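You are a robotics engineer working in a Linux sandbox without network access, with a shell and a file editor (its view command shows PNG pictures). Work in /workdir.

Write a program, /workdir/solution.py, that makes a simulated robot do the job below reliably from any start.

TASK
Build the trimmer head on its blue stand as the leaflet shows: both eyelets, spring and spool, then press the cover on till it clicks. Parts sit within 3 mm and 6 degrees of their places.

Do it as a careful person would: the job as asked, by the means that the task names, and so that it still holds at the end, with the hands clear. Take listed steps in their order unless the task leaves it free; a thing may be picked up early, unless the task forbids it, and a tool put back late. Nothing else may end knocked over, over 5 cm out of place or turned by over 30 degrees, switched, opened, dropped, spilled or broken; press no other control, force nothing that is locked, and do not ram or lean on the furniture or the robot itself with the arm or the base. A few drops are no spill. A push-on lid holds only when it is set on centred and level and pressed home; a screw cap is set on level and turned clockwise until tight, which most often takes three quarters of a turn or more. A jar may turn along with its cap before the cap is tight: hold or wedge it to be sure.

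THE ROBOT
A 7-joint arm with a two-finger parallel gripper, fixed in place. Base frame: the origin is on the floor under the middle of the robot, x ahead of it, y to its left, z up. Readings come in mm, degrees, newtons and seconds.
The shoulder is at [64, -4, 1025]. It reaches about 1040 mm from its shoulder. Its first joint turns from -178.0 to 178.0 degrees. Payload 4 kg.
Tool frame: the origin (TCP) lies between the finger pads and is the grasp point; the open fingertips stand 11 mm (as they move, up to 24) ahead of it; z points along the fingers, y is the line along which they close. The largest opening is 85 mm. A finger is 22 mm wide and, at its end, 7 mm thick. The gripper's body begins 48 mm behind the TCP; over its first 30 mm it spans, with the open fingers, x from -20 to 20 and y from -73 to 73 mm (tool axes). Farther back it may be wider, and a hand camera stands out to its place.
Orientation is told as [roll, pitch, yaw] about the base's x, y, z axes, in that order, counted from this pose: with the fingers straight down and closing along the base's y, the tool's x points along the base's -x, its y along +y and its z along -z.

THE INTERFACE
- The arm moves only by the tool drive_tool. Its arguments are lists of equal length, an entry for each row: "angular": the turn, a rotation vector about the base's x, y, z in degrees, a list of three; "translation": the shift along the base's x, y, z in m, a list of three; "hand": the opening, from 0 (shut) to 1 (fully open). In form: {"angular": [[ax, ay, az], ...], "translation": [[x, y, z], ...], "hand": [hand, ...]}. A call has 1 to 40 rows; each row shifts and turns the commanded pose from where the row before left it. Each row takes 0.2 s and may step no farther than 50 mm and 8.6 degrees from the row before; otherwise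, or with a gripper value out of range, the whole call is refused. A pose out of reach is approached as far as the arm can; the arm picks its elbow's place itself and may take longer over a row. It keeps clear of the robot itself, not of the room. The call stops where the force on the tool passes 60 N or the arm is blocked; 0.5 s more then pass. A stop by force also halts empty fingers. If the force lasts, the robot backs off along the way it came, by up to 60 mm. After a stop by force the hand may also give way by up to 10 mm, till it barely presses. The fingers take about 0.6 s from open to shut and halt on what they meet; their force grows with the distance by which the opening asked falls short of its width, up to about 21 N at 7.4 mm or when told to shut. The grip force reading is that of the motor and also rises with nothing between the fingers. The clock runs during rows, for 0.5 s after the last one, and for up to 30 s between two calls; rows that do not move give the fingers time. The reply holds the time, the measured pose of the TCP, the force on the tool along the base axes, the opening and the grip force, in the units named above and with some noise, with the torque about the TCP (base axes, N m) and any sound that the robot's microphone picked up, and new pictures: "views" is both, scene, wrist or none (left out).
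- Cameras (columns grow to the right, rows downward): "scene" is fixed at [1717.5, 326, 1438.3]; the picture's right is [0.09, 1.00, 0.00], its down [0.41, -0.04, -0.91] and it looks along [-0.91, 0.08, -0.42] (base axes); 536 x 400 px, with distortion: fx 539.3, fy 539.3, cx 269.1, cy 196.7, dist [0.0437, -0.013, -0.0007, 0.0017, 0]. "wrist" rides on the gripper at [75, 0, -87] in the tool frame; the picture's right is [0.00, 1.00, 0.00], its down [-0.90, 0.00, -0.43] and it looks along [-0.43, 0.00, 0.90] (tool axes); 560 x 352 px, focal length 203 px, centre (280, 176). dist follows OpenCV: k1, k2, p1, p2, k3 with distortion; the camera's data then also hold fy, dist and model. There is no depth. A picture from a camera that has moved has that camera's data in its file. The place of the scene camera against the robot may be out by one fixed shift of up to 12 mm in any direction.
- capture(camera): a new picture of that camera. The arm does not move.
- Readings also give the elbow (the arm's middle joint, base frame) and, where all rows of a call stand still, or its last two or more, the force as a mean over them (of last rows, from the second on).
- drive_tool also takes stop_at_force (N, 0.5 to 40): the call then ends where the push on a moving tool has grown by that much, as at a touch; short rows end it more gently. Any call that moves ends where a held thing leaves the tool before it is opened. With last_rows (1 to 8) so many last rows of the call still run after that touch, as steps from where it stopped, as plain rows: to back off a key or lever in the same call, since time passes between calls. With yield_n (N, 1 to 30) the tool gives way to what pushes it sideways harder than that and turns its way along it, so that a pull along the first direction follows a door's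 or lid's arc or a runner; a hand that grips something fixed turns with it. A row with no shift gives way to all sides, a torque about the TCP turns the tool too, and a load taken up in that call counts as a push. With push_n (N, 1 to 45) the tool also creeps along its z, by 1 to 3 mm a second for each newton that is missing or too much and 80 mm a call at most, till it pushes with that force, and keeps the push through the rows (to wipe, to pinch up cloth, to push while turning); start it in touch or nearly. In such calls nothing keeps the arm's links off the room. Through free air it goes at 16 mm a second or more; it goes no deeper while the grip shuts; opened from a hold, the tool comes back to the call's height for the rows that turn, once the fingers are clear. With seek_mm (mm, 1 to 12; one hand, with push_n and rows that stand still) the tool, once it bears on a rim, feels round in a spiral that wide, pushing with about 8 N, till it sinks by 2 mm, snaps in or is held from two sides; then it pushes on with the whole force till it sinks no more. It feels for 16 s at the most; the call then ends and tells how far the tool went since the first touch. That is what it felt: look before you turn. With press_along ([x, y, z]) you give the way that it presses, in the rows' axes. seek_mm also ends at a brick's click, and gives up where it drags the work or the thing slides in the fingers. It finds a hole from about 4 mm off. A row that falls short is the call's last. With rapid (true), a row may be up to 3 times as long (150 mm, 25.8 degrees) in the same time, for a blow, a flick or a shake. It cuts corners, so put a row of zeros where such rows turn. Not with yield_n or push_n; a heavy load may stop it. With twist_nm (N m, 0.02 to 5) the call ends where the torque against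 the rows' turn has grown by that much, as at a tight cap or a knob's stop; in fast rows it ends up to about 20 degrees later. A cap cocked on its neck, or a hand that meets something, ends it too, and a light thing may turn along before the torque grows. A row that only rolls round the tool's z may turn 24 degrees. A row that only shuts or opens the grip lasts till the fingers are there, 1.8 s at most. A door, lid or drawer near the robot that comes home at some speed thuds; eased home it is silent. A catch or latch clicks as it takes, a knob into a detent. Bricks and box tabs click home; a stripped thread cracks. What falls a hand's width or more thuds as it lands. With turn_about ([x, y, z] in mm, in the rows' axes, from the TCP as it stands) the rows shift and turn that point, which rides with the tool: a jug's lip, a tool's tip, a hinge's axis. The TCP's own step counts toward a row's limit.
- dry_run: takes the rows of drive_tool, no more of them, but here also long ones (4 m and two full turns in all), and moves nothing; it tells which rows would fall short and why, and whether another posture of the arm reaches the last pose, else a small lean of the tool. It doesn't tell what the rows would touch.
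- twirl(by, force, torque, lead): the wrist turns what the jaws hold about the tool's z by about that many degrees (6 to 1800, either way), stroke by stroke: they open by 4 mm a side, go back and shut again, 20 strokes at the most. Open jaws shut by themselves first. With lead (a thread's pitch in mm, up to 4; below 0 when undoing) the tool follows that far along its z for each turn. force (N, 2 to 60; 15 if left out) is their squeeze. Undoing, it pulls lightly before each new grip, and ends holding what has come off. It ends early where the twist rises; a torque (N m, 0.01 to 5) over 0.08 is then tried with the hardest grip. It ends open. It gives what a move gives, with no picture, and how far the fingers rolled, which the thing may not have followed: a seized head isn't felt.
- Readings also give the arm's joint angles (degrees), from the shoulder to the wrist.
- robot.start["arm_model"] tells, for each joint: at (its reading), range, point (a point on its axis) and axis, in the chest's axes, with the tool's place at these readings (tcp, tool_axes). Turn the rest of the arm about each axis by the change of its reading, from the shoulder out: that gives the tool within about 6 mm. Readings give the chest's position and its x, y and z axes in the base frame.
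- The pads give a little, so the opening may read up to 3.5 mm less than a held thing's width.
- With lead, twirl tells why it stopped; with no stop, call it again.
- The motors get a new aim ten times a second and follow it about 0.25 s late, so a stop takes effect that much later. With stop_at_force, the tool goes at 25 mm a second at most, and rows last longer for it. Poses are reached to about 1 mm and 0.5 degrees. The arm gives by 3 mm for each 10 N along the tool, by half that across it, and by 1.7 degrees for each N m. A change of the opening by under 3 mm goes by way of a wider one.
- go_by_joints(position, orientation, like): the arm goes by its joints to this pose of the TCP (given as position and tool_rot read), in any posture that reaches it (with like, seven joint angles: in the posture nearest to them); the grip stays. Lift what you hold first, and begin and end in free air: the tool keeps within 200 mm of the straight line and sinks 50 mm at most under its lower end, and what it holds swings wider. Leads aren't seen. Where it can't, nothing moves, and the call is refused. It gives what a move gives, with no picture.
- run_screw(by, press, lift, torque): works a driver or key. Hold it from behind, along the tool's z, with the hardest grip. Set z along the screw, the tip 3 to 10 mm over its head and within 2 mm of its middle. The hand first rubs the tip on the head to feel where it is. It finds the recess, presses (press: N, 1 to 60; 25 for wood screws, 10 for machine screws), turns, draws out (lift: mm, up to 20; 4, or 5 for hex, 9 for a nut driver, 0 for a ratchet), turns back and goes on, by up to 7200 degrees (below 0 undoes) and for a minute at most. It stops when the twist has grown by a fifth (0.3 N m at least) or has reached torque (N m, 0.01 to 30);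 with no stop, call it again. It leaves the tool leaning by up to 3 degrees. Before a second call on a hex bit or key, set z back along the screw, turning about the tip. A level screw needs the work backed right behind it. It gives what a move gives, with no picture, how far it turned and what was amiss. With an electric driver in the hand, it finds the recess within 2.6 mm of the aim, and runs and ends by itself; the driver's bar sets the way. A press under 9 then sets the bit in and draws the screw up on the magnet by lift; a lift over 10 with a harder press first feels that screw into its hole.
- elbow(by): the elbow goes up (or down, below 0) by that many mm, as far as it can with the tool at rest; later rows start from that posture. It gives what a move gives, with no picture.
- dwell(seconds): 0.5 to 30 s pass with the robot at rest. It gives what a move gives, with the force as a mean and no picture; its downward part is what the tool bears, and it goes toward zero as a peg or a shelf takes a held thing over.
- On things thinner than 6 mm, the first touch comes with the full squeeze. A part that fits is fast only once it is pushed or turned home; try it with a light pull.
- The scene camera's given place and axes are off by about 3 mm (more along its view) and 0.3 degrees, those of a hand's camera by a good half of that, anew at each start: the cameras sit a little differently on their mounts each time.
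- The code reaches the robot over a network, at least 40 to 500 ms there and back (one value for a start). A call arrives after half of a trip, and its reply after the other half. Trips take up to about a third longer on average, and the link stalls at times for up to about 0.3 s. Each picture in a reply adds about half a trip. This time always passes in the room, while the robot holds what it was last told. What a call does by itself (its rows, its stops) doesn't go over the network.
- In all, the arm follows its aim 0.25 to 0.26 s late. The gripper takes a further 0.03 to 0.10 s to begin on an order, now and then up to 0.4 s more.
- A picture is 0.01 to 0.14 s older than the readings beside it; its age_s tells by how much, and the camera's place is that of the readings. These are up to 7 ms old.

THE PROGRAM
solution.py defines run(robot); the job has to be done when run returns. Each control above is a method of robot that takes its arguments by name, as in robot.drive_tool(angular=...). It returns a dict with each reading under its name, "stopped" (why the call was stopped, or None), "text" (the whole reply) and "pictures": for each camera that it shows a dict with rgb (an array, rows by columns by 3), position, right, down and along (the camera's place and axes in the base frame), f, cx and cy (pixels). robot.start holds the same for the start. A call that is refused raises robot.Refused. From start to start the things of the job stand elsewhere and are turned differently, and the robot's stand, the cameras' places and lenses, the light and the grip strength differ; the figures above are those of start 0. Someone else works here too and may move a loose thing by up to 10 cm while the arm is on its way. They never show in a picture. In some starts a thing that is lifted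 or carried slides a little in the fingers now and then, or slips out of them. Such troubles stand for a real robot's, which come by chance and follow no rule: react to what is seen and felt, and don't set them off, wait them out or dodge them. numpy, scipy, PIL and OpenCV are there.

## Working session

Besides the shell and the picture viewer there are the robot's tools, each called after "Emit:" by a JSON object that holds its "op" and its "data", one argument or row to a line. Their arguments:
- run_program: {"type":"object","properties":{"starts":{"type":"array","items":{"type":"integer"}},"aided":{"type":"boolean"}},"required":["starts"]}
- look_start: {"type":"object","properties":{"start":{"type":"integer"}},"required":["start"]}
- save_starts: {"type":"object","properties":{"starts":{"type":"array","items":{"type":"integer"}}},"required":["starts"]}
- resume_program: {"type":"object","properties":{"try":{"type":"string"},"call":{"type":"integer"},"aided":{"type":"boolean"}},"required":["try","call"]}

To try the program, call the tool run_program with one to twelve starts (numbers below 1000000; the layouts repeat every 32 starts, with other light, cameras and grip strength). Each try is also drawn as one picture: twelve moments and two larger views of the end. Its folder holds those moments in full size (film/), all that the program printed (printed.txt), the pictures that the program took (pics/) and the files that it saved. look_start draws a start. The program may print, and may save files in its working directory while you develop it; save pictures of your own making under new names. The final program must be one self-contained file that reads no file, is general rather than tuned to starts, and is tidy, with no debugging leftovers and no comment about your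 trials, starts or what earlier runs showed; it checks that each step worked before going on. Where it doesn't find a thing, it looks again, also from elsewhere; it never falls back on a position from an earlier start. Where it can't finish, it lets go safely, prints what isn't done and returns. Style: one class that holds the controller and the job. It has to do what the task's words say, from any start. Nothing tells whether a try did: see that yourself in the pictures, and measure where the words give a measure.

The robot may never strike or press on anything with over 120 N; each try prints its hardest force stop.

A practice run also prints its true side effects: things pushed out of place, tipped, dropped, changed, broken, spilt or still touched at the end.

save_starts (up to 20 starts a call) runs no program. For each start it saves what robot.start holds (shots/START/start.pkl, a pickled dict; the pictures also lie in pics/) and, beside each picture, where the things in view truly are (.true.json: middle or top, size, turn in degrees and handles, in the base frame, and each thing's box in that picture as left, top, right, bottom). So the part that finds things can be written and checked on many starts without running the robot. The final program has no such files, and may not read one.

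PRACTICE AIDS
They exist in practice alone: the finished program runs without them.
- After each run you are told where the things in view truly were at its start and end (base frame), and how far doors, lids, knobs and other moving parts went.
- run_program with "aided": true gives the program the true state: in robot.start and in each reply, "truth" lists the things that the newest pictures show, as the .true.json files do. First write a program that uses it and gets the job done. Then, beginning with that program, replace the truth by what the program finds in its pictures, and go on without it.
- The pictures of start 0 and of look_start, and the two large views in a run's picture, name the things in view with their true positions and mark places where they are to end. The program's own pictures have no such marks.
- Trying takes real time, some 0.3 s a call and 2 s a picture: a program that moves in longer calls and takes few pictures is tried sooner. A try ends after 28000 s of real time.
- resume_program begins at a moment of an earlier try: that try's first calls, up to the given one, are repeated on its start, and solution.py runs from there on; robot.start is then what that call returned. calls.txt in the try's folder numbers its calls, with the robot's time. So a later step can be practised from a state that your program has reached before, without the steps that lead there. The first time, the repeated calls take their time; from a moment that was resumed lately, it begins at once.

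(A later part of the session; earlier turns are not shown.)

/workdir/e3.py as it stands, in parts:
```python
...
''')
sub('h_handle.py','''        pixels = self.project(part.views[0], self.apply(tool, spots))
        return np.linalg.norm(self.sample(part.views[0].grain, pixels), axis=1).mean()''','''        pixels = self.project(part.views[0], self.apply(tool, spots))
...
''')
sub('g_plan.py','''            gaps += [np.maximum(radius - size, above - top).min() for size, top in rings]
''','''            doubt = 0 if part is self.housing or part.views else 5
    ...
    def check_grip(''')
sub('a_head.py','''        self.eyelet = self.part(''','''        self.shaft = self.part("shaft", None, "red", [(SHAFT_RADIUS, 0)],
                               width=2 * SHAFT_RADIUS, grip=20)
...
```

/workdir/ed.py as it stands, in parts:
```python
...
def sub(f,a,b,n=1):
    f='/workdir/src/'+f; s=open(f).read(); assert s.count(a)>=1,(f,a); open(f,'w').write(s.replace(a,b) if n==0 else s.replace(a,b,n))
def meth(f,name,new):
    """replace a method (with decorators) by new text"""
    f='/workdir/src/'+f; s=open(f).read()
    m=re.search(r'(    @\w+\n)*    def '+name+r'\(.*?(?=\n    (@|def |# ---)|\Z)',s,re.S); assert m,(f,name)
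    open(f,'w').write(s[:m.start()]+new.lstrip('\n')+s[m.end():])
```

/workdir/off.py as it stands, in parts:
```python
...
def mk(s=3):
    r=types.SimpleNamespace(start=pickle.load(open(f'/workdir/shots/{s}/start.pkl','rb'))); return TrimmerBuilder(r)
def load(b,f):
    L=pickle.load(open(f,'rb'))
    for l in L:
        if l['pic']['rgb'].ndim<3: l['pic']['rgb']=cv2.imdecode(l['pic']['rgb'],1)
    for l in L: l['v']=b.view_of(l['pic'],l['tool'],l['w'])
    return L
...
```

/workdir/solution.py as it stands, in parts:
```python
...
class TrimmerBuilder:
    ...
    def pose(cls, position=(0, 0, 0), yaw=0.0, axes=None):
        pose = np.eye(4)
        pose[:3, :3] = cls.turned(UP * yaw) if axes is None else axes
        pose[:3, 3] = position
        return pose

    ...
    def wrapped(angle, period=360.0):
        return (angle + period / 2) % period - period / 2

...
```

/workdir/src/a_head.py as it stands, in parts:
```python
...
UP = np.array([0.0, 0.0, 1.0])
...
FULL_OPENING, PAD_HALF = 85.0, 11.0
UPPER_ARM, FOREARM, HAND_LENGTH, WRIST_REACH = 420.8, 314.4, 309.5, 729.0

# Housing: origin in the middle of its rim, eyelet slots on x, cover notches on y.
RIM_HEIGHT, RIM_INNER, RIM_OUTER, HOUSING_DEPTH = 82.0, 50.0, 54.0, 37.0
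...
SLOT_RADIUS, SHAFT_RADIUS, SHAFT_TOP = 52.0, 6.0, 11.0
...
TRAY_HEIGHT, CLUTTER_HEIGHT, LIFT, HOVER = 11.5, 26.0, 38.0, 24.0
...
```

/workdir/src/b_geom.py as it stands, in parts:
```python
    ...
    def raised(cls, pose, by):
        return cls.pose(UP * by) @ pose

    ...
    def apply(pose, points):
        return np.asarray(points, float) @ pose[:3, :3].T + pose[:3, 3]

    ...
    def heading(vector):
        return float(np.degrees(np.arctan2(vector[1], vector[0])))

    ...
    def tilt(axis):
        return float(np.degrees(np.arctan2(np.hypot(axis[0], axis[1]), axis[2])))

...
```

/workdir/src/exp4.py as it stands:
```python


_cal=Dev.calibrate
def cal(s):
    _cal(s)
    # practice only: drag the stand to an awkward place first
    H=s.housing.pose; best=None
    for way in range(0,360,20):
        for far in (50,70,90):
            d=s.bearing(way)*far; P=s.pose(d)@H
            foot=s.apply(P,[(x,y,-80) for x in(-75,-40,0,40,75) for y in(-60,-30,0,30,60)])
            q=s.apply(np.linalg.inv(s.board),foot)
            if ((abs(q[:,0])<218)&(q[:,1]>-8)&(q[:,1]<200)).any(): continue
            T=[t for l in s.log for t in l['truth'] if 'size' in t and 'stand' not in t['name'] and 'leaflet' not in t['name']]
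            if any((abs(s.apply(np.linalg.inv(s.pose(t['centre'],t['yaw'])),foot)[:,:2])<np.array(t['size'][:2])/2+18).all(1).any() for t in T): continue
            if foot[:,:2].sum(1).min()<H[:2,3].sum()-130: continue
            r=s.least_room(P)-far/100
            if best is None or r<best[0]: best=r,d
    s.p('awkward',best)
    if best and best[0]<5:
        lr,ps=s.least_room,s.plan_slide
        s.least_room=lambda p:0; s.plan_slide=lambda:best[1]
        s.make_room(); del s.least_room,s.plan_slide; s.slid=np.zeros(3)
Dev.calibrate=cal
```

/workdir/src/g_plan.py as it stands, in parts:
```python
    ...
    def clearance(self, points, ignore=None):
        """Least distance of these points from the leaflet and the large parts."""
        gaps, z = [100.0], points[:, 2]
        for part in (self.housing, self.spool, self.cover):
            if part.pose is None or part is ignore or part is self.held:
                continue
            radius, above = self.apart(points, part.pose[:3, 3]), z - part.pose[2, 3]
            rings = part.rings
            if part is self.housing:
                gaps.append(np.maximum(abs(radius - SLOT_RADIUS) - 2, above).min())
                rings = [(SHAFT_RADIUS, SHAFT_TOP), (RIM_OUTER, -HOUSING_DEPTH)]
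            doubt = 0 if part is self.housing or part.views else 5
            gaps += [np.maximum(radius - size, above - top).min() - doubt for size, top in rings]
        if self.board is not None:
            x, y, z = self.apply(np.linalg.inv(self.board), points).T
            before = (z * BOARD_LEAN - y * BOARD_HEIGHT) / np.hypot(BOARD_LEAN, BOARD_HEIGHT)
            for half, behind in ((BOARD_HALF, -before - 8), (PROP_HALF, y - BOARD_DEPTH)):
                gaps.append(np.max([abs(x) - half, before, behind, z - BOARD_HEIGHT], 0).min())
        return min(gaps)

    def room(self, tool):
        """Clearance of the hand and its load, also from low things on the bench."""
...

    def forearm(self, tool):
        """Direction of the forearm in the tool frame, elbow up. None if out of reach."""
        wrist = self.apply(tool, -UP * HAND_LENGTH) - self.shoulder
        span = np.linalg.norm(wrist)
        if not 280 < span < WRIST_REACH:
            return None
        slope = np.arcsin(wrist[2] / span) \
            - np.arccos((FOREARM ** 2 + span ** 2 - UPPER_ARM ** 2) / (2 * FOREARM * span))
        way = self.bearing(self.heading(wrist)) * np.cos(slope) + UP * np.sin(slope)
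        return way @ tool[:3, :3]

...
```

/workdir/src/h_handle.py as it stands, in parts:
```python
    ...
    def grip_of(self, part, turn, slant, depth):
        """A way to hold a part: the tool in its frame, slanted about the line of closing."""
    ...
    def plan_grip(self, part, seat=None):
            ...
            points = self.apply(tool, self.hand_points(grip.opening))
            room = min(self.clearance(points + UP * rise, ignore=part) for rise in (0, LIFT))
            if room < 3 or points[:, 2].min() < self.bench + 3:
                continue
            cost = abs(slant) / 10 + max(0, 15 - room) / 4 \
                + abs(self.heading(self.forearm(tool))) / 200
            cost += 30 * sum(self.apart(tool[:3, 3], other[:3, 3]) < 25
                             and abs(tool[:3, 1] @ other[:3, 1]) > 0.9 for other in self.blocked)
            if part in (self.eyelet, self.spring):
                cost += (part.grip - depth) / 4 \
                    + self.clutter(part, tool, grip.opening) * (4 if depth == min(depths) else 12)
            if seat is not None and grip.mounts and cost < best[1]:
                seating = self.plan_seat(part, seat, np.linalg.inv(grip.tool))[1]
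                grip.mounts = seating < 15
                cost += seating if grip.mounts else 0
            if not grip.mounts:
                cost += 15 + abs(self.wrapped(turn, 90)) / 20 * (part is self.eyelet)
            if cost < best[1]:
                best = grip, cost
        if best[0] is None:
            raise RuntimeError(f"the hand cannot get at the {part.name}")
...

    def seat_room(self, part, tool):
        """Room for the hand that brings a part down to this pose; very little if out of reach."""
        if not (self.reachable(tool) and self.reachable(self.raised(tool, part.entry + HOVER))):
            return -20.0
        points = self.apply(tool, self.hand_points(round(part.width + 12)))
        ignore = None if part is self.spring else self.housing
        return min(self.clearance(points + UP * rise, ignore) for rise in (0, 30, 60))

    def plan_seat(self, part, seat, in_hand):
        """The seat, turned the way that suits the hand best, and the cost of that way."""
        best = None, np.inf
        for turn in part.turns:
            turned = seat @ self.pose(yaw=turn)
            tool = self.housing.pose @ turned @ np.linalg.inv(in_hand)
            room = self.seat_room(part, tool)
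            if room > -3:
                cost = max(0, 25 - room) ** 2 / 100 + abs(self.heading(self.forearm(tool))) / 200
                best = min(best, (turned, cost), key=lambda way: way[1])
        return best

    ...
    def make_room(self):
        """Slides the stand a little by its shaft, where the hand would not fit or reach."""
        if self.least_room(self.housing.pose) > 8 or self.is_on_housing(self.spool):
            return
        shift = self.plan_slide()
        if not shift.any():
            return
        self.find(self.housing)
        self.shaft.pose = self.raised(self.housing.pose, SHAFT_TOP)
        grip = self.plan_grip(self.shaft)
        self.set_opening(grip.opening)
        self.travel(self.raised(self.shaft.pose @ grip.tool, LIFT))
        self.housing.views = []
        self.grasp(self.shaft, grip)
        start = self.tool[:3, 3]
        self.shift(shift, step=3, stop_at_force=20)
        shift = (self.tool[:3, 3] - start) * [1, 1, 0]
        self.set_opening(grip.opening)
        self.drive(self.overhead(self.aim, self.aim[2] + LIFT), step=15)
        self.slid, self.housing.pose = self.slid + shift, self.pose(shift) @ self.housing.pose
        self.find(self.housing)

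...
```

Emit:
{"op": "run_program", "data": {
  "starts": [7,8,11,12,13,5],
  "aided": true
}}

```text
start 7: the program ran to its end; ended at 494 s after 258 calls; force stops 0; side effects: none; picture: runs/017_start7/film.png
truly, at the start (base frame, mm): trimmer head stand middle [555.0, 319.0, 846.0], turned 132.0 degrees; line eyelet middle [442.0, 279.0, 809.0], turned 174.0 degrees; line eyelet middle [496.0, 154.0, 809.0], turned -154.0 degrees; feed spring middle [747.0, -24.0, 815.0], turned 56.0 degrees; line spool middle [713.0, 152.0, 835.0], turned 138.0 degrees; head cover middle [821.0, 64.0, 823.0], turned -153.0 degrees; blue head parts tray middle [713.0, 99.0, 810.0], turned -49.0 degrees
truly, at the end (base frame, mm): trimmer head stand middle [555.0, 319.0, 846.0], turned 132.0 degrees; line eyelet middle [520.0, 358.0, 873.0], turned -47.0 degrees; line spool middle [555.0, 319.0, 881.0], turned 151.0 degrees; head cover middle [555.0, 319.0, 885.0], turned 133.0 degrees; filing kit lid middle [763.0, 335.0, 826.0], turned to -0.0 degrees (shut 0.0, open 120.0); file handle middle [749.0, 380.0, 814.0], turned -48.0 degrees; filing kit pack middle [764.0, 335.0, 808.0], turned -47.0 degrees; round file middle [800.0, 359.0, 812.0], turned 133.0 degrees; round file middle [806.0, 365.0, 812.0], turned 133.0 degrees; flat file middle [816.0, 365.0, 817.0], turned -47.0 degrees; depth gauge middle [802.0, 287.0, 805.0], turned -45.0 degrees; left guide roller middle [815.0, 315.0, 809.0], turned to -36000.0 degrees (shut -36000.0, open 36000.0); roller guide middle [825.0, 305.0, 808.0], turned -47.0 degrees; right guide roller middle [834.0, 295.0, 809.0], turned to -36000.0 degrees (shut -36000.0, open 36000.0); blue head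 parts tray middle [713.0, 99.0, 810.0], turned -49.0 degrees; flange nut middle [873.0, 167.0, 804.0], turned -45.0 degrees
truly, parts that move: filing kit lid turns from 0 (shut) to 120 (open) degrees: -0 at the start, -0 to -0 on the way, -0 at the end; left guide roller turns from -36000 (shut) to 36000 (open) degrees: -36000 at the start, -36000 to -36000 on the way, -36000 at the end; right guide roller turns from -36000 (shut) to 36000 (open) degrees: -36000 at the start, -36000 to -36000 on the way, -36000 at the end
 done 5 calls 258 pics 52 real 436

start 8: the program ran to its end; ended at 471 s after 265 calls; force stops 0; side effects: none; picture: runs/017_start8/film.png
truly, at the start (base frame, mm): trimmer head stand middle [440.0, 422.0, 846.0], turned 135.0 degrees; line eyelet middle [646.0, 199.0, 813.0], turned 118.0 degrees; line eyelet middle [342.0, 378.0, 809.0], turned -115.0 degrees; feed spring middle [615.0, 73.0, 815.0], turned -23.0 degrees; line spool middle [578.0, 228.0, 835.0], turned -39.0 degrees; head cover middle [749.0, -10.0, 818.0], turned -52.0 degrees; trimmer head leaflet middle [170.0, 612.0, 933.0], turned -48.0 degrees; blue head parts tray middle [627.0, 158.0, 810.0], turned -39.0 degrees; filing kit lid middle [693.0, 406.0, 826.0], turned to -0.0 degrees (shut 0.0, open 120.0); file handle middle [678.0, 450.0, 814.0], turned -48.0 degrees
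truly, at the end (base frame, mm): trimmer head stand middle [440.0, 422.0, 846.0], turned 135.0 degrees; line eyelet middle [477.0, 385.0, 873.0], turned 135.0 degrees; line spool middle [440.0, 422.0, 881.0], turned -24.0 degrees; head cover middle [440.0, 422.0, 885.0], turned -44.0 degrees; file handle middle [678.0, 450.0, 814.0], turned -48.0 degrees; trimmer head leaflet middle [170.0, 612.0, 933.0], turned -48.0 degrees; filing kit lid middle [693.0, 406.0, 826.0], turned to -0.0 degrees (shut 0.0, open 120.0); filing kit pack middle [693.0, 406.0, 808.0], turned -48.0 degrees; tuning screwdriver middle [355.0, 750.0, 803.0], turned -50.0 degrees; round file middle [729.0, 430.0, 812.0], turned 133.0 degrees; flat file middle [745.0, 436.0, 817.0], turned -48.0 degrees; left guide roller middle [745.0, 386.0, 809.0], turned to -36000.0 degrees (shut -36000.0, open 36000.0); depth gauge middle [732.0, 357.0, 805.0], turned -45.0 degrees; roller guide middle [754.0, 375.0, 808.0], turned -48.0 degrees; right guide roller middle [764.0, 365.0, 809.0], turned to -36000.0 degrees (shut -36000.0, open 36000.0); combination wrench middle [399.0, 825.0, 807.0], turned -39.0 degrees
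truly, parts that move: filing kit lid turns from 0 (shut) to 120 (open) degrees: -0 at the start, -0 to -0 on the way, -0 at the end; left guide roller turns from -36000 (shut) to 36000 (open) degrees: -36000 at the start, -36000 to -36000 on the way, -36000 at the end; right guide roller turns from -36000 (shut) to 36000 (open) degrees: -36000 at the start, -36000 to -36000 on the way, -36000 at the end
 done 5 calls 265 pics 52 real 456

start 11: the program ran to its end; ended at 630 s after 378 calls; force stops 0; side effects: head eyelet is still touched; picture: runs/017_start11/film.png
truly, at the start (base frame, mm): trimmer head stand middle [530.0, 426.0, 846.0], turned -127.0 degrees; line eyelet middle [561.0, 248.0, 809.0], turned 24.0 degrees; line eyelet middle [652.0, 340.0, 809.0], turned -62.0 degrees; feed spring middle [616.0, 317.0, 811.0], turned 45.0 degrees; line spool middle [731.0, 218.0, 835.0], turned -134.0 degrees; head cover middle [807.0, 118.0, 823.0], turned -26.0 degrees; trimmer head leaflet middle [292.0, 644.0, 933.0], turned -47.0 degrees
truly, at the end (base frame, mm): trimmer head stand middle [520.0, 459.0, 846.0], turned -125.0 degrees; line eyelet middle [555.0, 248.0, 848.0], turned 24.0 degrees; line eyelet middle [652.0, 340.0, 809.0], turned -62.0 degrees; feed spring middle [616.0, 317.0, 811.0], turned 45.0 degrees; line spool middle [731.0, 218.0, 835.0], turned -134.0 degrees; head cover middle [807.0, 118.0, 823.0], turned -26.0 degrees; blue head parts tray middle [746.0, 202.0, 810.0], turned -45.0 degrees; filing kit lid middle [798.0, 441.0, 826.0], turned to -0.0 degrees (shut 0.0, open 120.0); filing kit pack middle [799.0, 442.0, 808.0], turned -47.0 degrees; depth gauge middle [838.0, 393.0, 805.0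], turned -45.0 degrees; file handle middle [784.0, 486.0, 814.0], turned -48.0 degrees; left guide roller middle [851.0, 421.0, 809.0], turned to -36000.0 degrees (shut -36000.0, open 36000.0); roller guide middle [860.0, 411.0, 808.0], turned -47.0 degrees; right guide roller middle [870.0, 401.0, 809.0], turned to -36000.0 degrees (shut -36000.0, open 36000.0); round file middle [835.0, 465.0, 812.0], turned 133.0 degrees; flange nut middle [909.0, 273.0, 804.0], turned -45.0 degrees
truly, parts that move: filing kit lid turns from 0 (shut) to 120 (open) degrees: -0 at the start, -0 to -0 on the way, -0 at the end; left guide roller turns from -36000 (shut) to 36000 (open) degrees: -36000 at the start, -36000 to -36000 on the way, -36000 at the end; right guide roller turns from -36000 (shut) to 36000 (open) degrees: -36000 at the start, -36000 to -36000 on the way, -36000 at the end
GAVE UP
Setback: the housing is out of the hand's reach. Setback: the housing is out of the hand's reach. Setback: the housing is out of the hand's reach. Setback: the housing is out of the hand's reach. Setback: the housing is out of the hand's reach. Setback: the housing is out of the hand's reach. done 1 calls 378 pics 85 real 533

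start 12: the program ran to its end; ended at 539 s after 320 calls; force stops 0; side effects: none; picture: runs/017_start12/film.png
truly, at the start (base frame, mm): trimmer head stand middle [456.0, 377.0, 846.0], turned -44.0 degrees; line eyelet middle [601.0, 317.0, 813.0], turned -31.0 degrees; line eyelet middle [828.0, 220.0, 809.0], turned 121.0 degrees; feed spring middle [666.0, 90.0, 815.0], turned -29.0 degrees; line spool middle [640.0, 259.0, 835.0], turned 127.0 degrees; head cover middle [731.0, 151.0, 824.0], turned -46.0 degrees; blue head parts tray middle [660.0, 193.0, 810.0], turned -46.0 degrees
truly, at the end (base frame, mm): trimmer head stand middle [457.0, 380.0, 846.0], turned -44.0 degrees; line eyelet middle [494.0, 344.0, 873.0], turned -44.0 degrees; line eyelet middle [419.0, 417.0, 873.0], turned 136.0 degrees; line spool middle [457.0, 380.0, 881.0], turned 144.0 degrees; head cover middle [457.0, 380.0, 885.0], turned -44.0 degrees; trimmer head leaflet middle [257.0, 642.0, 933.0], turned -42.0 degrees; file handle middle [714.0, 486.0, 814.0], turned -48.0 degrees; filing kit lid middle [728.0, 441.0, 826.0], turned to -0.0 degrees (shut 0.0, open 120.0); filing kit pack middle [728.0, 442.0, 808.0], turned -47.0 degrees; round file middle [765.0, 465.0, 812.0], turned 133.0 degrees; round file middle [770.0, 471.0, 812.0], turned 133.0 degrees; flat file middle [780.0, 472.0, 817.0], turned -47.0 degrees; depth gauge middle [767.0, 393.0, 805.0], turned -45.0 degrees; roller guide middle [789.0, 411.0, 808.0], turned -47.0 degrees; blue head parts tray middle [660.0, 193.0, 810.0], turned -46.0 degrees; tuning screwdriver middle [390.0, 786.0, 803.0], turned -50.0 degrees
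truly, parts that move: filing kit lid turns from 0 (shut) to 120 (open) degrees: -0 at the start, -0 to -0 on the way, -0 at the end; left guide roller turns from -36000 (shut) to 36000 (open) degrees: -36000 at the start, -36000 to -36000 on the way, -36000 at the end; right guide roller turns from -36000 (shut) to 36000 (open) degrees: -36000 at the start, -36000 to -36000 on the way, -36000 at the end
 done 5 calls 320 pics 63 real 504

start 13: the program ran to its end; ended at 771 s after 389 calls; force stops 0; side effects: none; picture: runs/017_start13/film.png
truly, at the start (base frame, mm): trimmer head stand middle [489.0, 281.0, 846.0], turned -43.0 degrees; line eyelet middle [701.0, 177.0, 809.0], turned 2.0 degrees; line eyelet middle [574.0, 77.0, 813.0], turned -142.0 degrees; feed spring middle [416.0, 225.0, 811.0], turned 53.0 degrees; line spool middle [631.0, 114.0, 835.0], turned -48.0 degrees; head cover middle [802.0, -35.0, 822.0], turned 68.0 degrees; trimmer head leaflet middle [219.0, 538.0, 933.0], turned -50.0 degrees
truly, at the end (base frame, mm): trimmer head stand middle [486.0, 288.0, 846.0], turned -42.0 degrees; line eyelet middle [524.0, 252.0, 873.0], turned 138.0 degrees; line spool middle [485.0, 288.0, 881.0], turned -16.0 degrees; head cover middle [486.0, 288.0, 885.0], turned 138.0 degrees; file handle middle [714.0, 345.0, 814.0], turned -48.0 degrees; filing kit lid middle [728.0, 300.0, 826.0], turned to -0.0 degrees (shut 0.0, open 120.0); filing kit pack middle [728.0, 300.0, 808.0], turned -47.0 degrees; round file middle [765.0, 324.0, 812.0], turned 133.0 degrees; trimmer head leaflet middle [219.0, 538.0, 933.0], turned -50.0 degrees; flat file middle [780.0, 330.0, 817.0], turned -47.0 degrees; depth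 gauge middle [767.0, 252.0, 805.0], turned -45.0 degrees; left guide roller middle [780.0, 280.0, 809.0], turned to -36000.0 degrees (shut -36000.0, open 36000.0); tuning screwdriver middle [390.0, 644.0, 803.0], turned -50.0 degrees; roller guide middle [790.0, 269.0, 808.0], turned -47.0 degrees; right guide roller middle [799.0, 259.0, 809.0], turned to -36000.0 degrees (shut -36000.0, open 36000.0); blue head parts tray middle [668.0, 37.0, 810.0], turned -48.0 degrees
truly, parts that move: filing kit lid turns from 0 (shut) to 120 (open) degrees: -0 at the start, -0 to -0 on the way, -0 at the end; left guide roller turns from -36000 (shut) to 36000 (open) degrees: -36000 at the start, -36000 to -36000 on the way, -36000 at the end; right guide roller turns from -36000 (shut) to 36000 (open) degrees: -36000 at the start, -36000 to -36000 on the way, -36000 at the end
Setback: the cover slipped out of the fingers. done 5 calls 389 pics 84 real 650

start 5: the program ran to its end; ended at 437 s after 270 calls; force stops 0; side effects: none; picture: runs/017_start5/film.png
truly, at the start (base frame, mm): trimmer head stand middle [561.0, 307.0, 846.0], turned 138.0 degrees; line eyelet middle [703.0, 256.0, 809.0], turned -141.0 degrees; line eyelet middle [617.0, 207.0, 809.0], turned -173.0 degrees; feed spring middle [921.0, 48.0, 811.0], turned -66.0 degrees; line spool middle [722.0, 115.0, 835.0], turned -77.0 degrees; head cover middle [815.0, -6.0, 823.0], turned -35.0 degrees; trimmer head leaflet middle [301.0, 525.0, 933.0], turned -42.0 degrees
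truly, at the end (base frame, mm): trimmer head stand middle [561.0, 307.0, 846.0], turned 138.0 degrees; line eyelet middle [522.0, 342.0, 873.0], turned -42.0 degrees; line eyelet middle [599.0, 272.0, 873.0], turned 139.0 degrees; line spool middle [560.0, 306.0, 881.0], turned -58.0 degrees; head cover middle [561.0, 307.0, 885.0], turned -41.0 degrees; file handle middle [784.0, 345.0, 814.0], turned -48.0 degrees; filing kit lid middle [799.0, 300.0, 826.0], turned to -0.0 degrees (shut 0.0, open 120.0); filing kit pack middle [799.0, 300.0, 808.0], turned -47.0 degrees; round file middle [835.0, 324.0, 812.0], turned 133.0 degrees; round file middle [841.0, 329.0, 812.0], turned 133.0 degrees; flat file middle [851.0, 330.0, 817.0], turned -47.0 degrees; depth gauge middle [838.0, 252.0, 805.0], turned -45.0 degrees; roller guide middle [860.0, 270.0, 808.0], turned -47.0 degrees; trimmer head leaflet middle [301.0, 525.0, 933.0], turned -42.0 degrees; tuning screwdriver middle [460.0, 645.0, 803.0], turned -50.0 degrees; blue head parts tray middle [737.0, 56.0, 810.0], turned -45.0 degrees
truly, parts that move: filing kit lid turns from 0 (shut) to 120 (open) degrees: -0 at the start, -0 to -0 on the way, -0 at the end; left guide roller turns from -36000 (shut) to 36000 (open) degrees: -36000 at the start, -36000 to -36000 on the way, -36000 at the end; right guide roller turns from -36000 (shut) to 36000 (open) degrees: -36000 at the start, -36000 to -36000 on the way, -36000 at the end
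 done 5 calls 270 pics 52 real 418
```

```bash
cd /workdir && grep -h -E "awkward|slide" runs/017_start*/trace.txt; echo; cut -c1-190 runs/017_start11/trace.txt | head -70
```

```text
 #12 c41 awkward (-20.7, array([12.2, 68.9,  0. ]))
 #20 c83 slide [-22.  -38.1   0. ] room -20 -> 36
 #12 c40 awkward (np.float64(-4.363374955361195), array([35. , 60.6,  0. ]))
 #12 c40 awkward (np.float64(-3.5147719182037465), array([-35. ,  60.6,   0. ]))
 #12 c41 awkward None
 #12 c41 awkward None
 #12 c42 awkward (np.float64(43.858684924928355), array([ 38.3, -32.1,   0. ]))

  #-1 c0 survey
  #4 c15 placed cover [804.  119.9 845.3] y0.0 t0.0 ERR [-3.   1.9  4.3] yaw 26.0 tilt4
  #4 c15 placed spool [730.  218.9 866.3] y0.0 t0.0 ERR [-1.   0.9  0.8] yaw -46.0 tilt0
  #4 c15 placed housing [527.  426.9 885.3] y54.0 t0.0 ERR [-3.   0.9  3.3] yaw 1.0 tilt0
   #6 c22 inspect housing sup 0.84 [528.3 427.1 885.4] y53.5 t0.0 ERR [-1.7  1.1  3.4] yaw 0.5 tilt0
 #12 c41 cal [ 0.7 -0.6  2.5 -0.1  0.   0.1] [528.6 426.  882.2] y53.4 t0.0 ERR [-1.4  0.   0.2] yaw 0.4 tilt0 board True [0.97, 0.87, 0.89, 0.87, 0.8, 0.88, 0.88, 0.86, 0.78]
 #12 c41 awkward (-20.7, array([12.2, 68.9,  0. ]))
  #14 c48 inspect housing sup 0.86 [528.3 426.1 882.2] y53.4 t0.0 ERR [-1.7  0.1  0.2] yaw 0.4 tilt0
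 #14 c63 OFF [ 3.5 -8.1 -1.3] j [51.6, 63.6, 28.3, 29.3, -24.6, 90.8, -0.3] [541.3 486.9 897. ] F [1.0, -0.4, 0.0] w 27.3 
  #16 c70 inspect housing sup 0.88 [536.1 484.  882.2] y54.0 t0.0 ERR [-0.9 -0.   0.2] yaw -0.0 tilt0
Done: measuring the housing.
 #16 c70 seated eyelet False 0.24 
   #16 c70 look_round
 #20 c83 slide [-22.  -38.1   0. ] room -20 -> 36
  #22 c91 inspect housing sup 0.87 [536.3 484.1 882.2] y53.9 t0.0 ERR [-0.7  0.1  0.2] yaw -0.1 tilt0
 #22 c107 OFF [-0.1  7.  -0.1] j [55.0, 53.2, 27.1, 52.6, -22.5, 77.4, 6.2] [514.5 453.7 898.8] F [0.2, 0.3, -0.2] w 27.3 
  #24 c117 inspect housing sup 0.88 [519.2 458.7 882.2] y55.2 t0.0 ERR [-0.8 -0.3  0.2] yaw 0.2 tilt0
  #24 c117 look_round
  #33 c146 inspect eyelet sup 0.91 [560.3 248.  818.2] y23.9 t0.0 ERR [-0.7 -0.   0.2] yaw -0.1 tilt0
  #33 c146 take eyelet slant 8 turn -90 d11 True [560.3 248.  818.2] y23.9 t0.0 ERR [-0.7 -0.   0.2] yaw -0.1 tilt0
  #34 c150 last eyelet 0.72 [560.3 247.  815.2]
  #34 c152 stop [562.5 245.4 836.9] F [0.1, -0.7, 1.3] w 25.0 stopped in row 6: the force on the tool changed by as much as was asked; the commanded pose now lies on the row's line, as far a
 #34 c162 held w 10.2 [ 1.7  0.  20.3] [560.2 247.9 818. ] y23.7 t0.0 ERR [ -0.8  -1.1 -38. ] yaw -0.3 tilt2
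  #34 c162 insert
Setback: the housing is out of the hand's reach.
  #34 c162 set_down
  #34 c165 stop [561.9 241.8 837.6] F [-0.1, -0.4, 0.4] w 10.2 stopped in row 22: the force on the tool changed by as much as was asked; the commanded pose now lies on the row's line, as far
  #34 c165 release [560.1 245.9 817.8] y23.7 t0.0 ERR [ 0.1  0.9 -0.2] yaw -0.3 tilt2 F [-0.1, -0.4, 0.4] rel [-151.4 -155.   -64.4]
  #34 c167 survey
  #40 c180 survey cover sup 0.80 [804.  119.9 845.3] y0.0 t0.0 ERR [-3.   1.9  4.3] yaw 26.0 tilt4
  #40 c180 survey spool sup 0.73 [730.  218.9 866.3] y0.0 t0.0 ERR [-1.   0.9  0.8] yaw -46.0 tilt0
  #40 c180 survey housing sup 0.61 [519.2 458.7 882.2] y55.2 t0.0 ERR [-0.8 -0.3  0.2] yaw 0.2 tilt0
   #42 c187 inspect housing sup 0.87 [519.2 458.9 882.2] y55.2 t0.0 ERR [-0.8 -0.1  0.2] yaw 0.2 tilt0
 #42 c187 seated eyelet False 0.21 
  #43 c191 inspect eyelet sup 0.92 [558.4 245.3 816.5] y-156.5 t0.0 ERR [-1.6  0.3 -1.5] yaw -0.5 tilt0
  #43 c191 take eyelet slant 8 turn 90 d11 True [558.4 245.3 816.5] y-156.5 t0.0 ERR [-1.6  0.3 -1.5] yaw -0.5 tilt0
  #44 c195 last eyelet 0.74 [558.4 244.3 815.5]
  #44 c197 stop [559.5 241.7 836.7] F [-1.5, 0.6, 1.3] w 24.8 stopped in row 6: the force on the tool changed by as much as was asked; the commanded pose now lies on the row's line, as far a
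 #44 c199 held w 9.8 [ 1.   0.  19.7] [558.3 245.2 817.4] y-156.2 t0.0 ERR [  0.3   1.2 -36.6] yaw -0.2 tilt2
  #44 c199 insert
Setback: the housing is out of the hand's reach.
  #44 c199 set_down
  #44 c202 stop [560.  243.3 836.7] F [-0.1, -0.7, 0.6] w 9.8 stopped in row 21: the force on the tool changed by as much as was asked; the commanded pose now lies on the row's line, as far 
  #44 c202 release [558.6 246.7 817.4] y-156.0 t0.2 ERR [ 0.6  0.7 -0.6] yaw -0.0 tilt2 F [-0.1, -0.7, 0.6] rel [-151.7 -153.5  -64.8]
  #44 c204 survey
  #50 c217 survey cover sup 0.81 [804.  119.9 845.3] y0.0 t0.0 ERR [-3.   1.9  4.3] yaw 26.0 tilt4
  #50 c217 survey spool sup 0.72 [730.  218.9 866.3] y0.0 t0.0 ERR [-1.   0.9  0.8] yaw -46.0 tilt0
  #50 c217 survey housing sup 0.65 [519.2 458.9 882.2] y55.2 t0.0 ERR [-0.8 -0.1  0.2] yaw 0.2 tilt0
   #52 c226 inspect housing sup 0.88 [519.2 458.9 882.2] y55.1 t0.0 ERR [-0.8 -0.1  0.2] yaw 0.1 tilt0
 #52 c226 seated eyelet False 0.35 
  #53 c229 inspect eyelet sup 0.92 [557.  246.2 816.2] y-155.7 t0.0 ERR [-1.   0.2 -1.8] yaw 0.3 tilt0
  #53 c229 take eyelet slant 8 turn 90 d11 True [557.  246.2 816.2] y-155.7 t0.0 ERR [-1.   0.2 -1.8] yaw 0.3 tilt0
  #54 c233 last eyelet 0.69 [557.  246.2 818.2]
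  #54 c235 stop [558.2 242.2 836.4] F [-1.1, -0.6, 1.8] w 24.8 stopped in row 6: the force on the tool changed by as much as was asked; the commanded pose now lies on the row's line, as far 
 #54 c243 held w 10.1 [ 0.9  0.  20.2] [557.  246.1 817.2] y-156.6 t0.0 ERR [ -0.    1.1 -38.8] yaw -0.6 tilt1
  #54 c243 insert
Setback: the housing is out of the hand's reach.
  #54 c243 set_down
  #54 c246 stop [557.6 243.5 837. ] F [0.2, -1.5, -0.3] w 10.1 stopped in row 22: the force on the tool changed by as much as was asked; the commanded pose now lies on the row's line, as far
  #54 c246 release [556.  247.  817.1] y-156.6 t0.0 ERR [ 0.  -0.  -0.9] yaw -0.6 tilt1 F [0.2, -1.5, -0.3] rel [-152.6 -151.6  -65. ]
  #54 c248 survey
  #60 c261 survey cover sup 0.80 [804.  119.9 845.3] y0.0 t0.0 ERR [-3.   1.9  4.3] yaw 26.0 tilt4
  #60 c261 survey spool sup 0.72 [730.  218.9 866.3] y0.0 t0.0 ERR [-1.   0.9  0.8] yaw -46.0 tilt0
  #60 c261 survey housing sup 0.63 [519.2 458.9 882.2] y55.1 t0.0 ERR [-0.8 -0.1  0.2] yaw 0.1 tilt0
   #62 c268 inspect housing sup 0.87 [519.  458.9 882.2] y55.2 t0.0 ERR [-1.  -0.1  0.2] yaw 0.2 tilt0
 #62 c268 seated eyelet False 0.36 
  #63 c271 inspect eyelet sup 0.92 [554.8 247.2 816. ] y-156.5 t0.0 ERR [-1.2  0.2 -2. ] yaw -0.5 tilt0
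  #63 c271 take eyelet slant 8 turn 90 d11 True [554.8 247.2 816. ] y-156.5 t0.0 ERR [-1.2  0.2 -2. ] yaw -0.5 tilt0
  #64 c275 last eyelet 0.72 [554.8 246.2 816. ]
  #64 c278 stop [557.8 243.3 836.8] F [-1.4, -0.6, 0.7] w 24.9 stopped in row 6: the force on the tool changed by as much as was asked; the commanded pose now lies on the row's line, as far 
```

View /workdir/runs/017_start11/film.png

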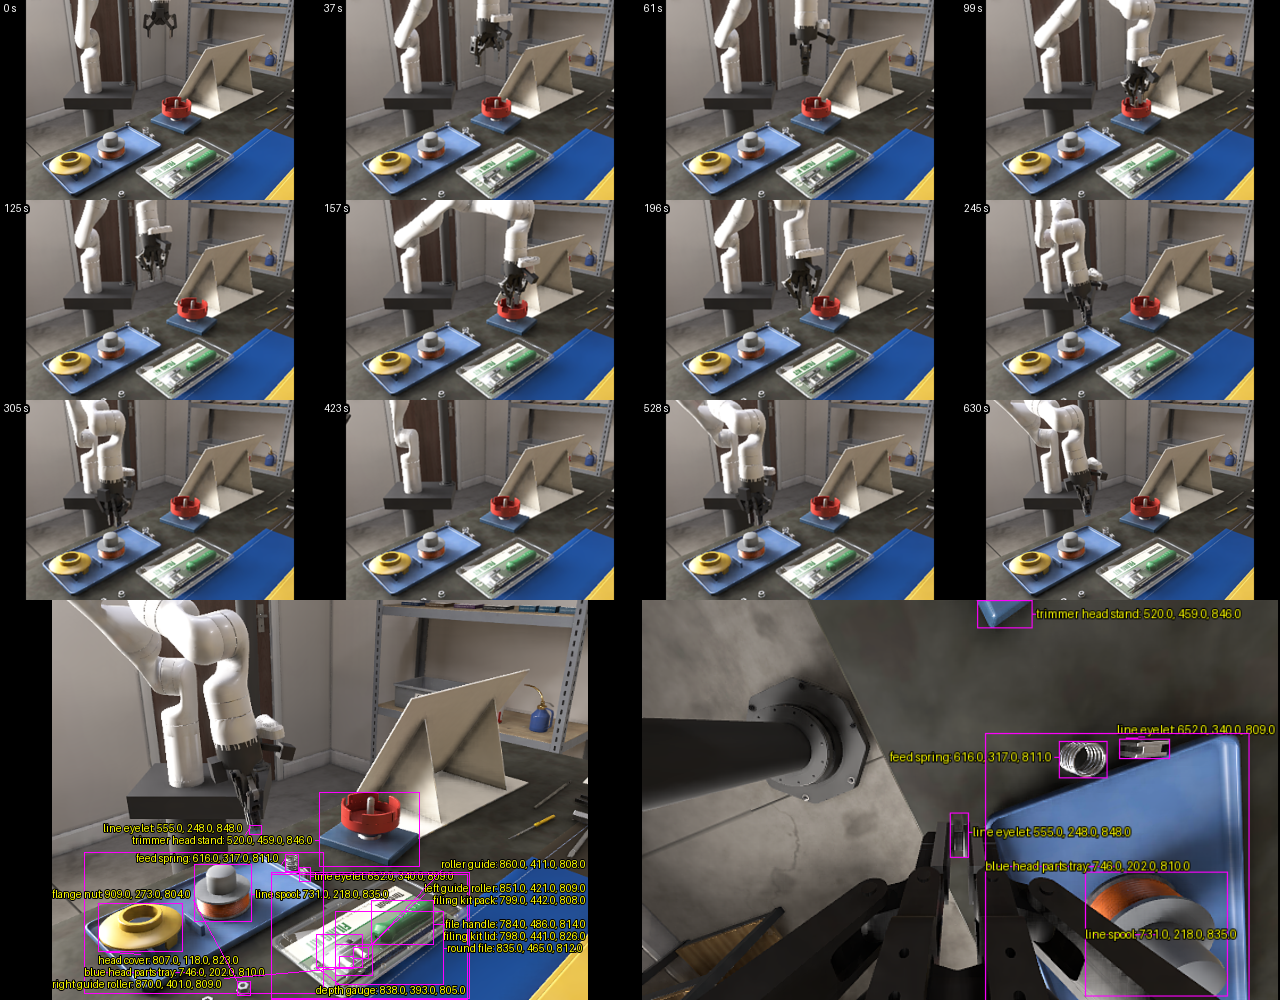

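```bash
cd /workdir && cut -c1-230 runs/017_start12/trace.txt | sed -n 6,16p; echo; cut -c1-230 runs/017_start13/trace.txt | sed -n 6,16p; cat off.py; sed -n 45,68p runs/017_start12/calls.txt | cut -c1-250
```

```text
 #12 c40 cal [ 0.8 -0.3 -0.8 -0.2  0.1  0. ] [456.4 378.2 882.2] y-44.1 t0.0 ERR [0.4 1.2 0.2] yaw -0.1 tilt0 board True [0.98, 0.9, 0.87, 0.86, 0.8, 0.88, 0.88, 0.87, 0.8]
 #12 c40 awkward (np.float64(-4.363374955361195), array([35. , 60.6,  0. ]))
  #14 c47 inspect housing sup 0.87 [456.3 378.3 882.2] y-44.2 t0.0 ERR [0.3 1.3 0.2] yaw -0.2 tilt0
 #14 c60 stop [467.5 400.3 898.4] F [0.2, 0.1, 0.9] w 0.0 stopped in row 10: the held thing left the tool; the commanded pose is now the measured one
  #16 c71 inspect housing sup 0.86 [457.4 381.3 882.2] y-43.9 t0.0 ERR [0.4 1.3 0.2] yaw 0.1 tilt0
Done: measuring the housing.
 #16 c71 seated eyelet False 0.23 
  #16 c71 look_round
  #25 c99 inspect eyelet sup 0.87 [601.1 318.1 820.6] y148.9 t0.0 ERR [ 0.1  1.1 -1.4] yaw -0.1 tilt0
  #25 c99 move_aside
    #25 c99 look_round

 #12 c40 cal [ 0.6  0.4  0.1 -0.2 -0.  -0.2] [490.4 281.2 882.2] y-42.6 t0.0 ERR [1.4 0.2 0.2] yaw 0.4 tilt0 board True [0.96, 0.85, 0.79, 0.85, 0.76, 0.82, 0.86, 0.83, 0.79]
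 #12 c40 awkward (np.float64(-3.5147719182037465), array([-35. ,  60.6,   0. ]))
  #14 c47 inspect housing sup 0.85 [490.3 281.  882.2] y-42.7 t0.0 ERR [1.3 0.  0.2] yaw 0.3 tilt0
 #14 c54 stop [486.6 288.3 898.7] F [-3.7, 7.2, 1.7] w 12.3 stopped in row 8: the force on the tool changed by as much as was asked; the commanded pose now lies on the row's line, as far along as the tool got
  #16 c65 inspect housing sup 0.84 [486.9 287.7 882.2] y-42.3 t0.0 ERR [ 0.9 -0.3  0.2] yaw -0.3 tilt0
Done: measuring the housing.
 #16 c65 seated eyelet False 0.29 
  #16 c65 look_round
  #25 c93 inspect eyelet sup 0.91 [575.   77.5 819.8] y38.2 t0.0 ERR [ 1.   0.5 -2.2] yaw 0.2 tilt0
  #25 c93 move_aside
    #25 c93 look_round
import pickle,glob,types,numpy as np,cv2,time
src=''.join(open(f).read() for f in sorted(glob.glob('/workdir/src/[a-k]_*.py')))
exec(compile(src,'core','exec'))
np.set_printoptions(precision=2,suppress=True,linewidth=170)
def mk(s=3):
    r=types.SimpleNamespace(start=pickle.load(open(f'/workdir/shots/{s}/start.pkl','rb'))); return TrimmerBuilder(r)
def load(b,f):
    L=pickle.load(open(f,'rb'))
    for l in L:
        if l['pic']['rgb'].ndim<3: l['pic']['rgb']=cv2.imdecode(l['pic']['rgb'],1)
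    for l in L: l['v']=b.view_of(l['pic'],l['tool'],l['w'])
    return L
def draw(b,model,pose,view,half=40,out=400,col=(0,255,0)):
    u,v=b.project(view,pose[:3,3]); s=out/(2*half); M=np.array([[s,0,out/2-u*s],[0,s,out/2-v*s]])
    im=cv2.warpAffine(np.clip(view.image[...,::-1],0,255).astype('u1'),M,(out,out),flags=cv2.INTER_CUBIC)
    _,px,_=b.outline(model,pose,view)
    for p in px[b.in_clear(view,px)]@M[:,:2].T+M[:,2]: cv2.circle(im,tuple(np.round(p).astype(int).tolist()),1,col,-1)
    return im
45 89.3 s drive_tool
46 90.1 s drive_tool
47 91.2 s drive_tool
48 93.6 s drive_tool
49 94.5 s drive_tool
50 95.8 s drive_tool
51 97.3 s drive_tool
52 98.6 s drive_tool
53 101.1 s drive_tool
54 102.3 s drive_tool
55 103.6 s drive_tool
56 104.9 s drive_tool
57 106.2 s drive_tool
58 107.4 s drive_tool
59 108.7 s drive_tool
60 111.3 s drive_tool
61 112.8 s drive_tool
62 114.1 s drive_tool
63 115.2 s drive_tool
64 116.1 s drive_tool
65 117.0 s drive_tool
66 118.0 s drive_tool
67 119.2 s drive_tool
68 121.7 s drive_tool
```

```bash
cd /workdir && cat > t.py <<'E'
from off import *
b=mk(11); L=pickle.load(open('runs/017_start11/log.pkl','rb'))
l=L[35]; b.bench=l['bench']; b.board=l['board']
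for n,p in l['poses'].items(): getattr(b,n).pose=p
H=b.housing.pose
for seat in b.eyelet.seats:
  for turn in(90,270):
    for sl in(0,8,16,-10):
        t=H@seat@b.grip_of(b.eyelet,turn,sl,11).tool
        o=[]
        for r in(0,42):
            w=b.apply(b.raised(t,r),-UP*HAND_LENGTH)-b.shoulder; f=b.forearm(b.raised(t,r))
            o.append((round(np.linalg.norm(w)),f is not None and (round(b.tilt(f)),round(b.heading(f)))))
        print(seat[0,3],turn,sl,o,round(b.seat_room(b.eyelet,t)))
print(b.eyelet.pose, L[34]['tool'], l['in_hand'])
E
python t.py; cat ed.py
```

```text
52.0 90 0 [(723, (93, -81)), (735, False)] -20
52.0 90 8 [(717, (89, -84)), (729, (98, -83))] 9
52.0 90 16 [(712, (87, -89)), (723, (94, -87))] -2
52.0 90 -10 [(734, False), (745, False)] -20
52.0 270 0 [(723, (93, 99)), (735, False)] -20
52.0 270 8 [(732, False), (743, False)] -20
52.0 270 16 [(741, False), (752, False)] -20
52.0 270 -10 [(716, (88, 94)), (727, (97, 96))] -4
-52.0 90 0 [(625, (69, -79)), (638, (76, -79))] 50
-52.0 90 8 [(617, (67, -87)), (631, (73, -86))] 29
-52.0 90 16 [(612, (67, -95)), (625, (73, -93))] 16
-52.0 90 -10 [(637, (74, -71)), (650, (80, -72))] 67
-52.0 270 0 [(625, (69, 101)), (638, (76, 101))] -4
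-52.0 270 8 [(635, (73, 108)), (648, (79, 107))] 4
-52.0 270 16 [(645, (78, 114)), (658, (84, 112))] 20
-52.0 270 -10 [(616, (67, 91)), (629, (73, 93))] -4
[[  0.92  -0.4    0.   560.05]
 [  0.4    0.92  -0.   245.88]
 [  0.    -0.     1.   817.77]
 [  0.     0.     0.     1.  ]] [[ -0.4    0.91  -0.06 562.3 ]
 [  0.9    0.41   0.13 241.5 ]
 [  0.14   0.    -0.99 870.2 ]
 [  0.     0.     0.     1.  ]] [[-0.    0.99  0.14  1.71]
 [ 1.    0.   -0.    0.  ]
 [-0.    0.14 -0.99 20.26]
 [ 0.    0.    0.    1.  ]]
import re
def sub(f,a,b,n=1):
    f='/workdir/src/'+f; s=open(f).read(); assert s.count(a)>=1,(f,a); open(f,'w').write(s.replace(a,b) if n==0 else s.replace(a,b,n))
def meth(f,name,new):
    """replace a method (with decorators) by new text"""
    f='/workdir/src/'+f; s=open(f).read()
    m=re.search(r'(    @\w+\n)*    def '+name+r'\(.*?(?=\n    (@|def |# ---)|\Z)',s,re.S); assert m,(f,name)
    open(f,'w').write(s[:m.start()]+new.lstrip('\n')+s[m.end():])
```

```bash
cd /workdir && cp -r src old/src4 && cat > e1.py <<'E'
from ed import *
sub('g_plan.py','''    def forearm(self, tool):''','''    def forearm(self, tool, spare=0):''')
sub('g_plan.py','''if not 280 < span < WRIST_REACH:''','''if not 280 < span < WRIST_REACH - spare:''')
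meth('g_plan.py','reachable','''
    def reachable(self, tool, spare=0):
        """Whether the arm can hold the tool so, with that many mm and degrees to spare."""
        forearm = self.forearm(tool, spare)
        return forearm is not None and 12 + spare < self.tilt(forearm) < 111 - spare \\
            and abs(self.heading(forearm)) < 155 - spare
''')
sub('h_handle.py','''    def seat_room(self, part, tool):''','''    def seat_room(self, part, tool, spare):''')
sub('h_handle.py','''        if not (self.reachable(tool) and self.reachable(self.raised(tool, part.entry + HOVER))):
            return -20.0''','''        if not all(self.reachable(self.raised(tool, rise), spare)
                   for rise in (0, part.entry + HOVER)):
            return -20.0''')
sub('h_handle.py','''    def plan_seat(self, part, seat, in_hand):''','''    def plan_seat(self, part, seat, in_hand, spare=0):''')
sub('h_handle.py','''            room = self.seat_room(part, tool)
            if room > -3:''','''            room = self.seat_room(part, tool, spare)
            if room > spare - 7:''')
sub('h_handle.py','''self.plan_seat(part, seat, np.linalg.inv(grip.tool))[1]''','''self.plan_seat(part, seat, np.linalg.inv(grip.tool), SPARE)[1]''')
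sub('h_handle.py','''        return min(
            max(self.seat_room(part, housing @ seat @ self.grip_of(part, *way, part.grip).tool)
                for way in ways) for part, seat, ways in jobs)''','''
        def room(part, seat, way):
            tool = housing @ seat @ self.grip_of(part, *way, part.grip).tool
            return self.seat_room(part, tool, SPARE + 2)
        return min(max(room(part, seat, way) for way in ways) for part, seat, ways in jobs)''')
sub('h_handle.py','''            if part in (self.eyelet, self.spring):''','''            if part is self.shaft:
                cost += abs(self.wrapped(turn, 180)) / 8
            elif part.small:''')
sub('h_handle.py','''        self.shaft.pose = self.raised(self.housing.pose, SHAFT_TOP)
''','''        top = self.apply(self.housing.pose, UP * SHAFT_TOP)
        self.shaft.pose = self.pose(top, self.heading(shift) - 90)
''')
sub('h_handle.py','''stop_at_force=20)
        shift =''','''stop_at_force=32)
        shift =''')
sub('h_handle.py','''        """Slides the stand a little by its shaft, where the hand would not fit or reach."""''','''        """Pushes the stand a little by its shaft, where the hand would not fit or reach."""''')
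sub('a_head.py','''WRIST_REACH = 420.8, 314.4, 309.5, 729.0
''','''WRIST_REACH = 420.8, 314.4, 309.5, 729.0
SPARE = 4.0
''')
E
python e1.py && ./build.sh src/dev.py src/exp4.py && python -c "import ast;ast.parse(open('solution.py').read())" && grep -n "seat_room\|SPARE" src/*.py
```

```text
src/a_head.py:21:SPARE = 4.0
src/h_handle.py:47:                seating = self.plan_seat(part, seat, np.linalg.inv(grip.tool), SPARE)[1]
src/h_handle.py:58:    def seat_room(self, part, tool, spare):
src/h_handle.py:73:            room = self.seat_room(part, tool, spare)
src/h_handle.py:183:            return self.seat_room(part, tool, SPARE + 2)
```

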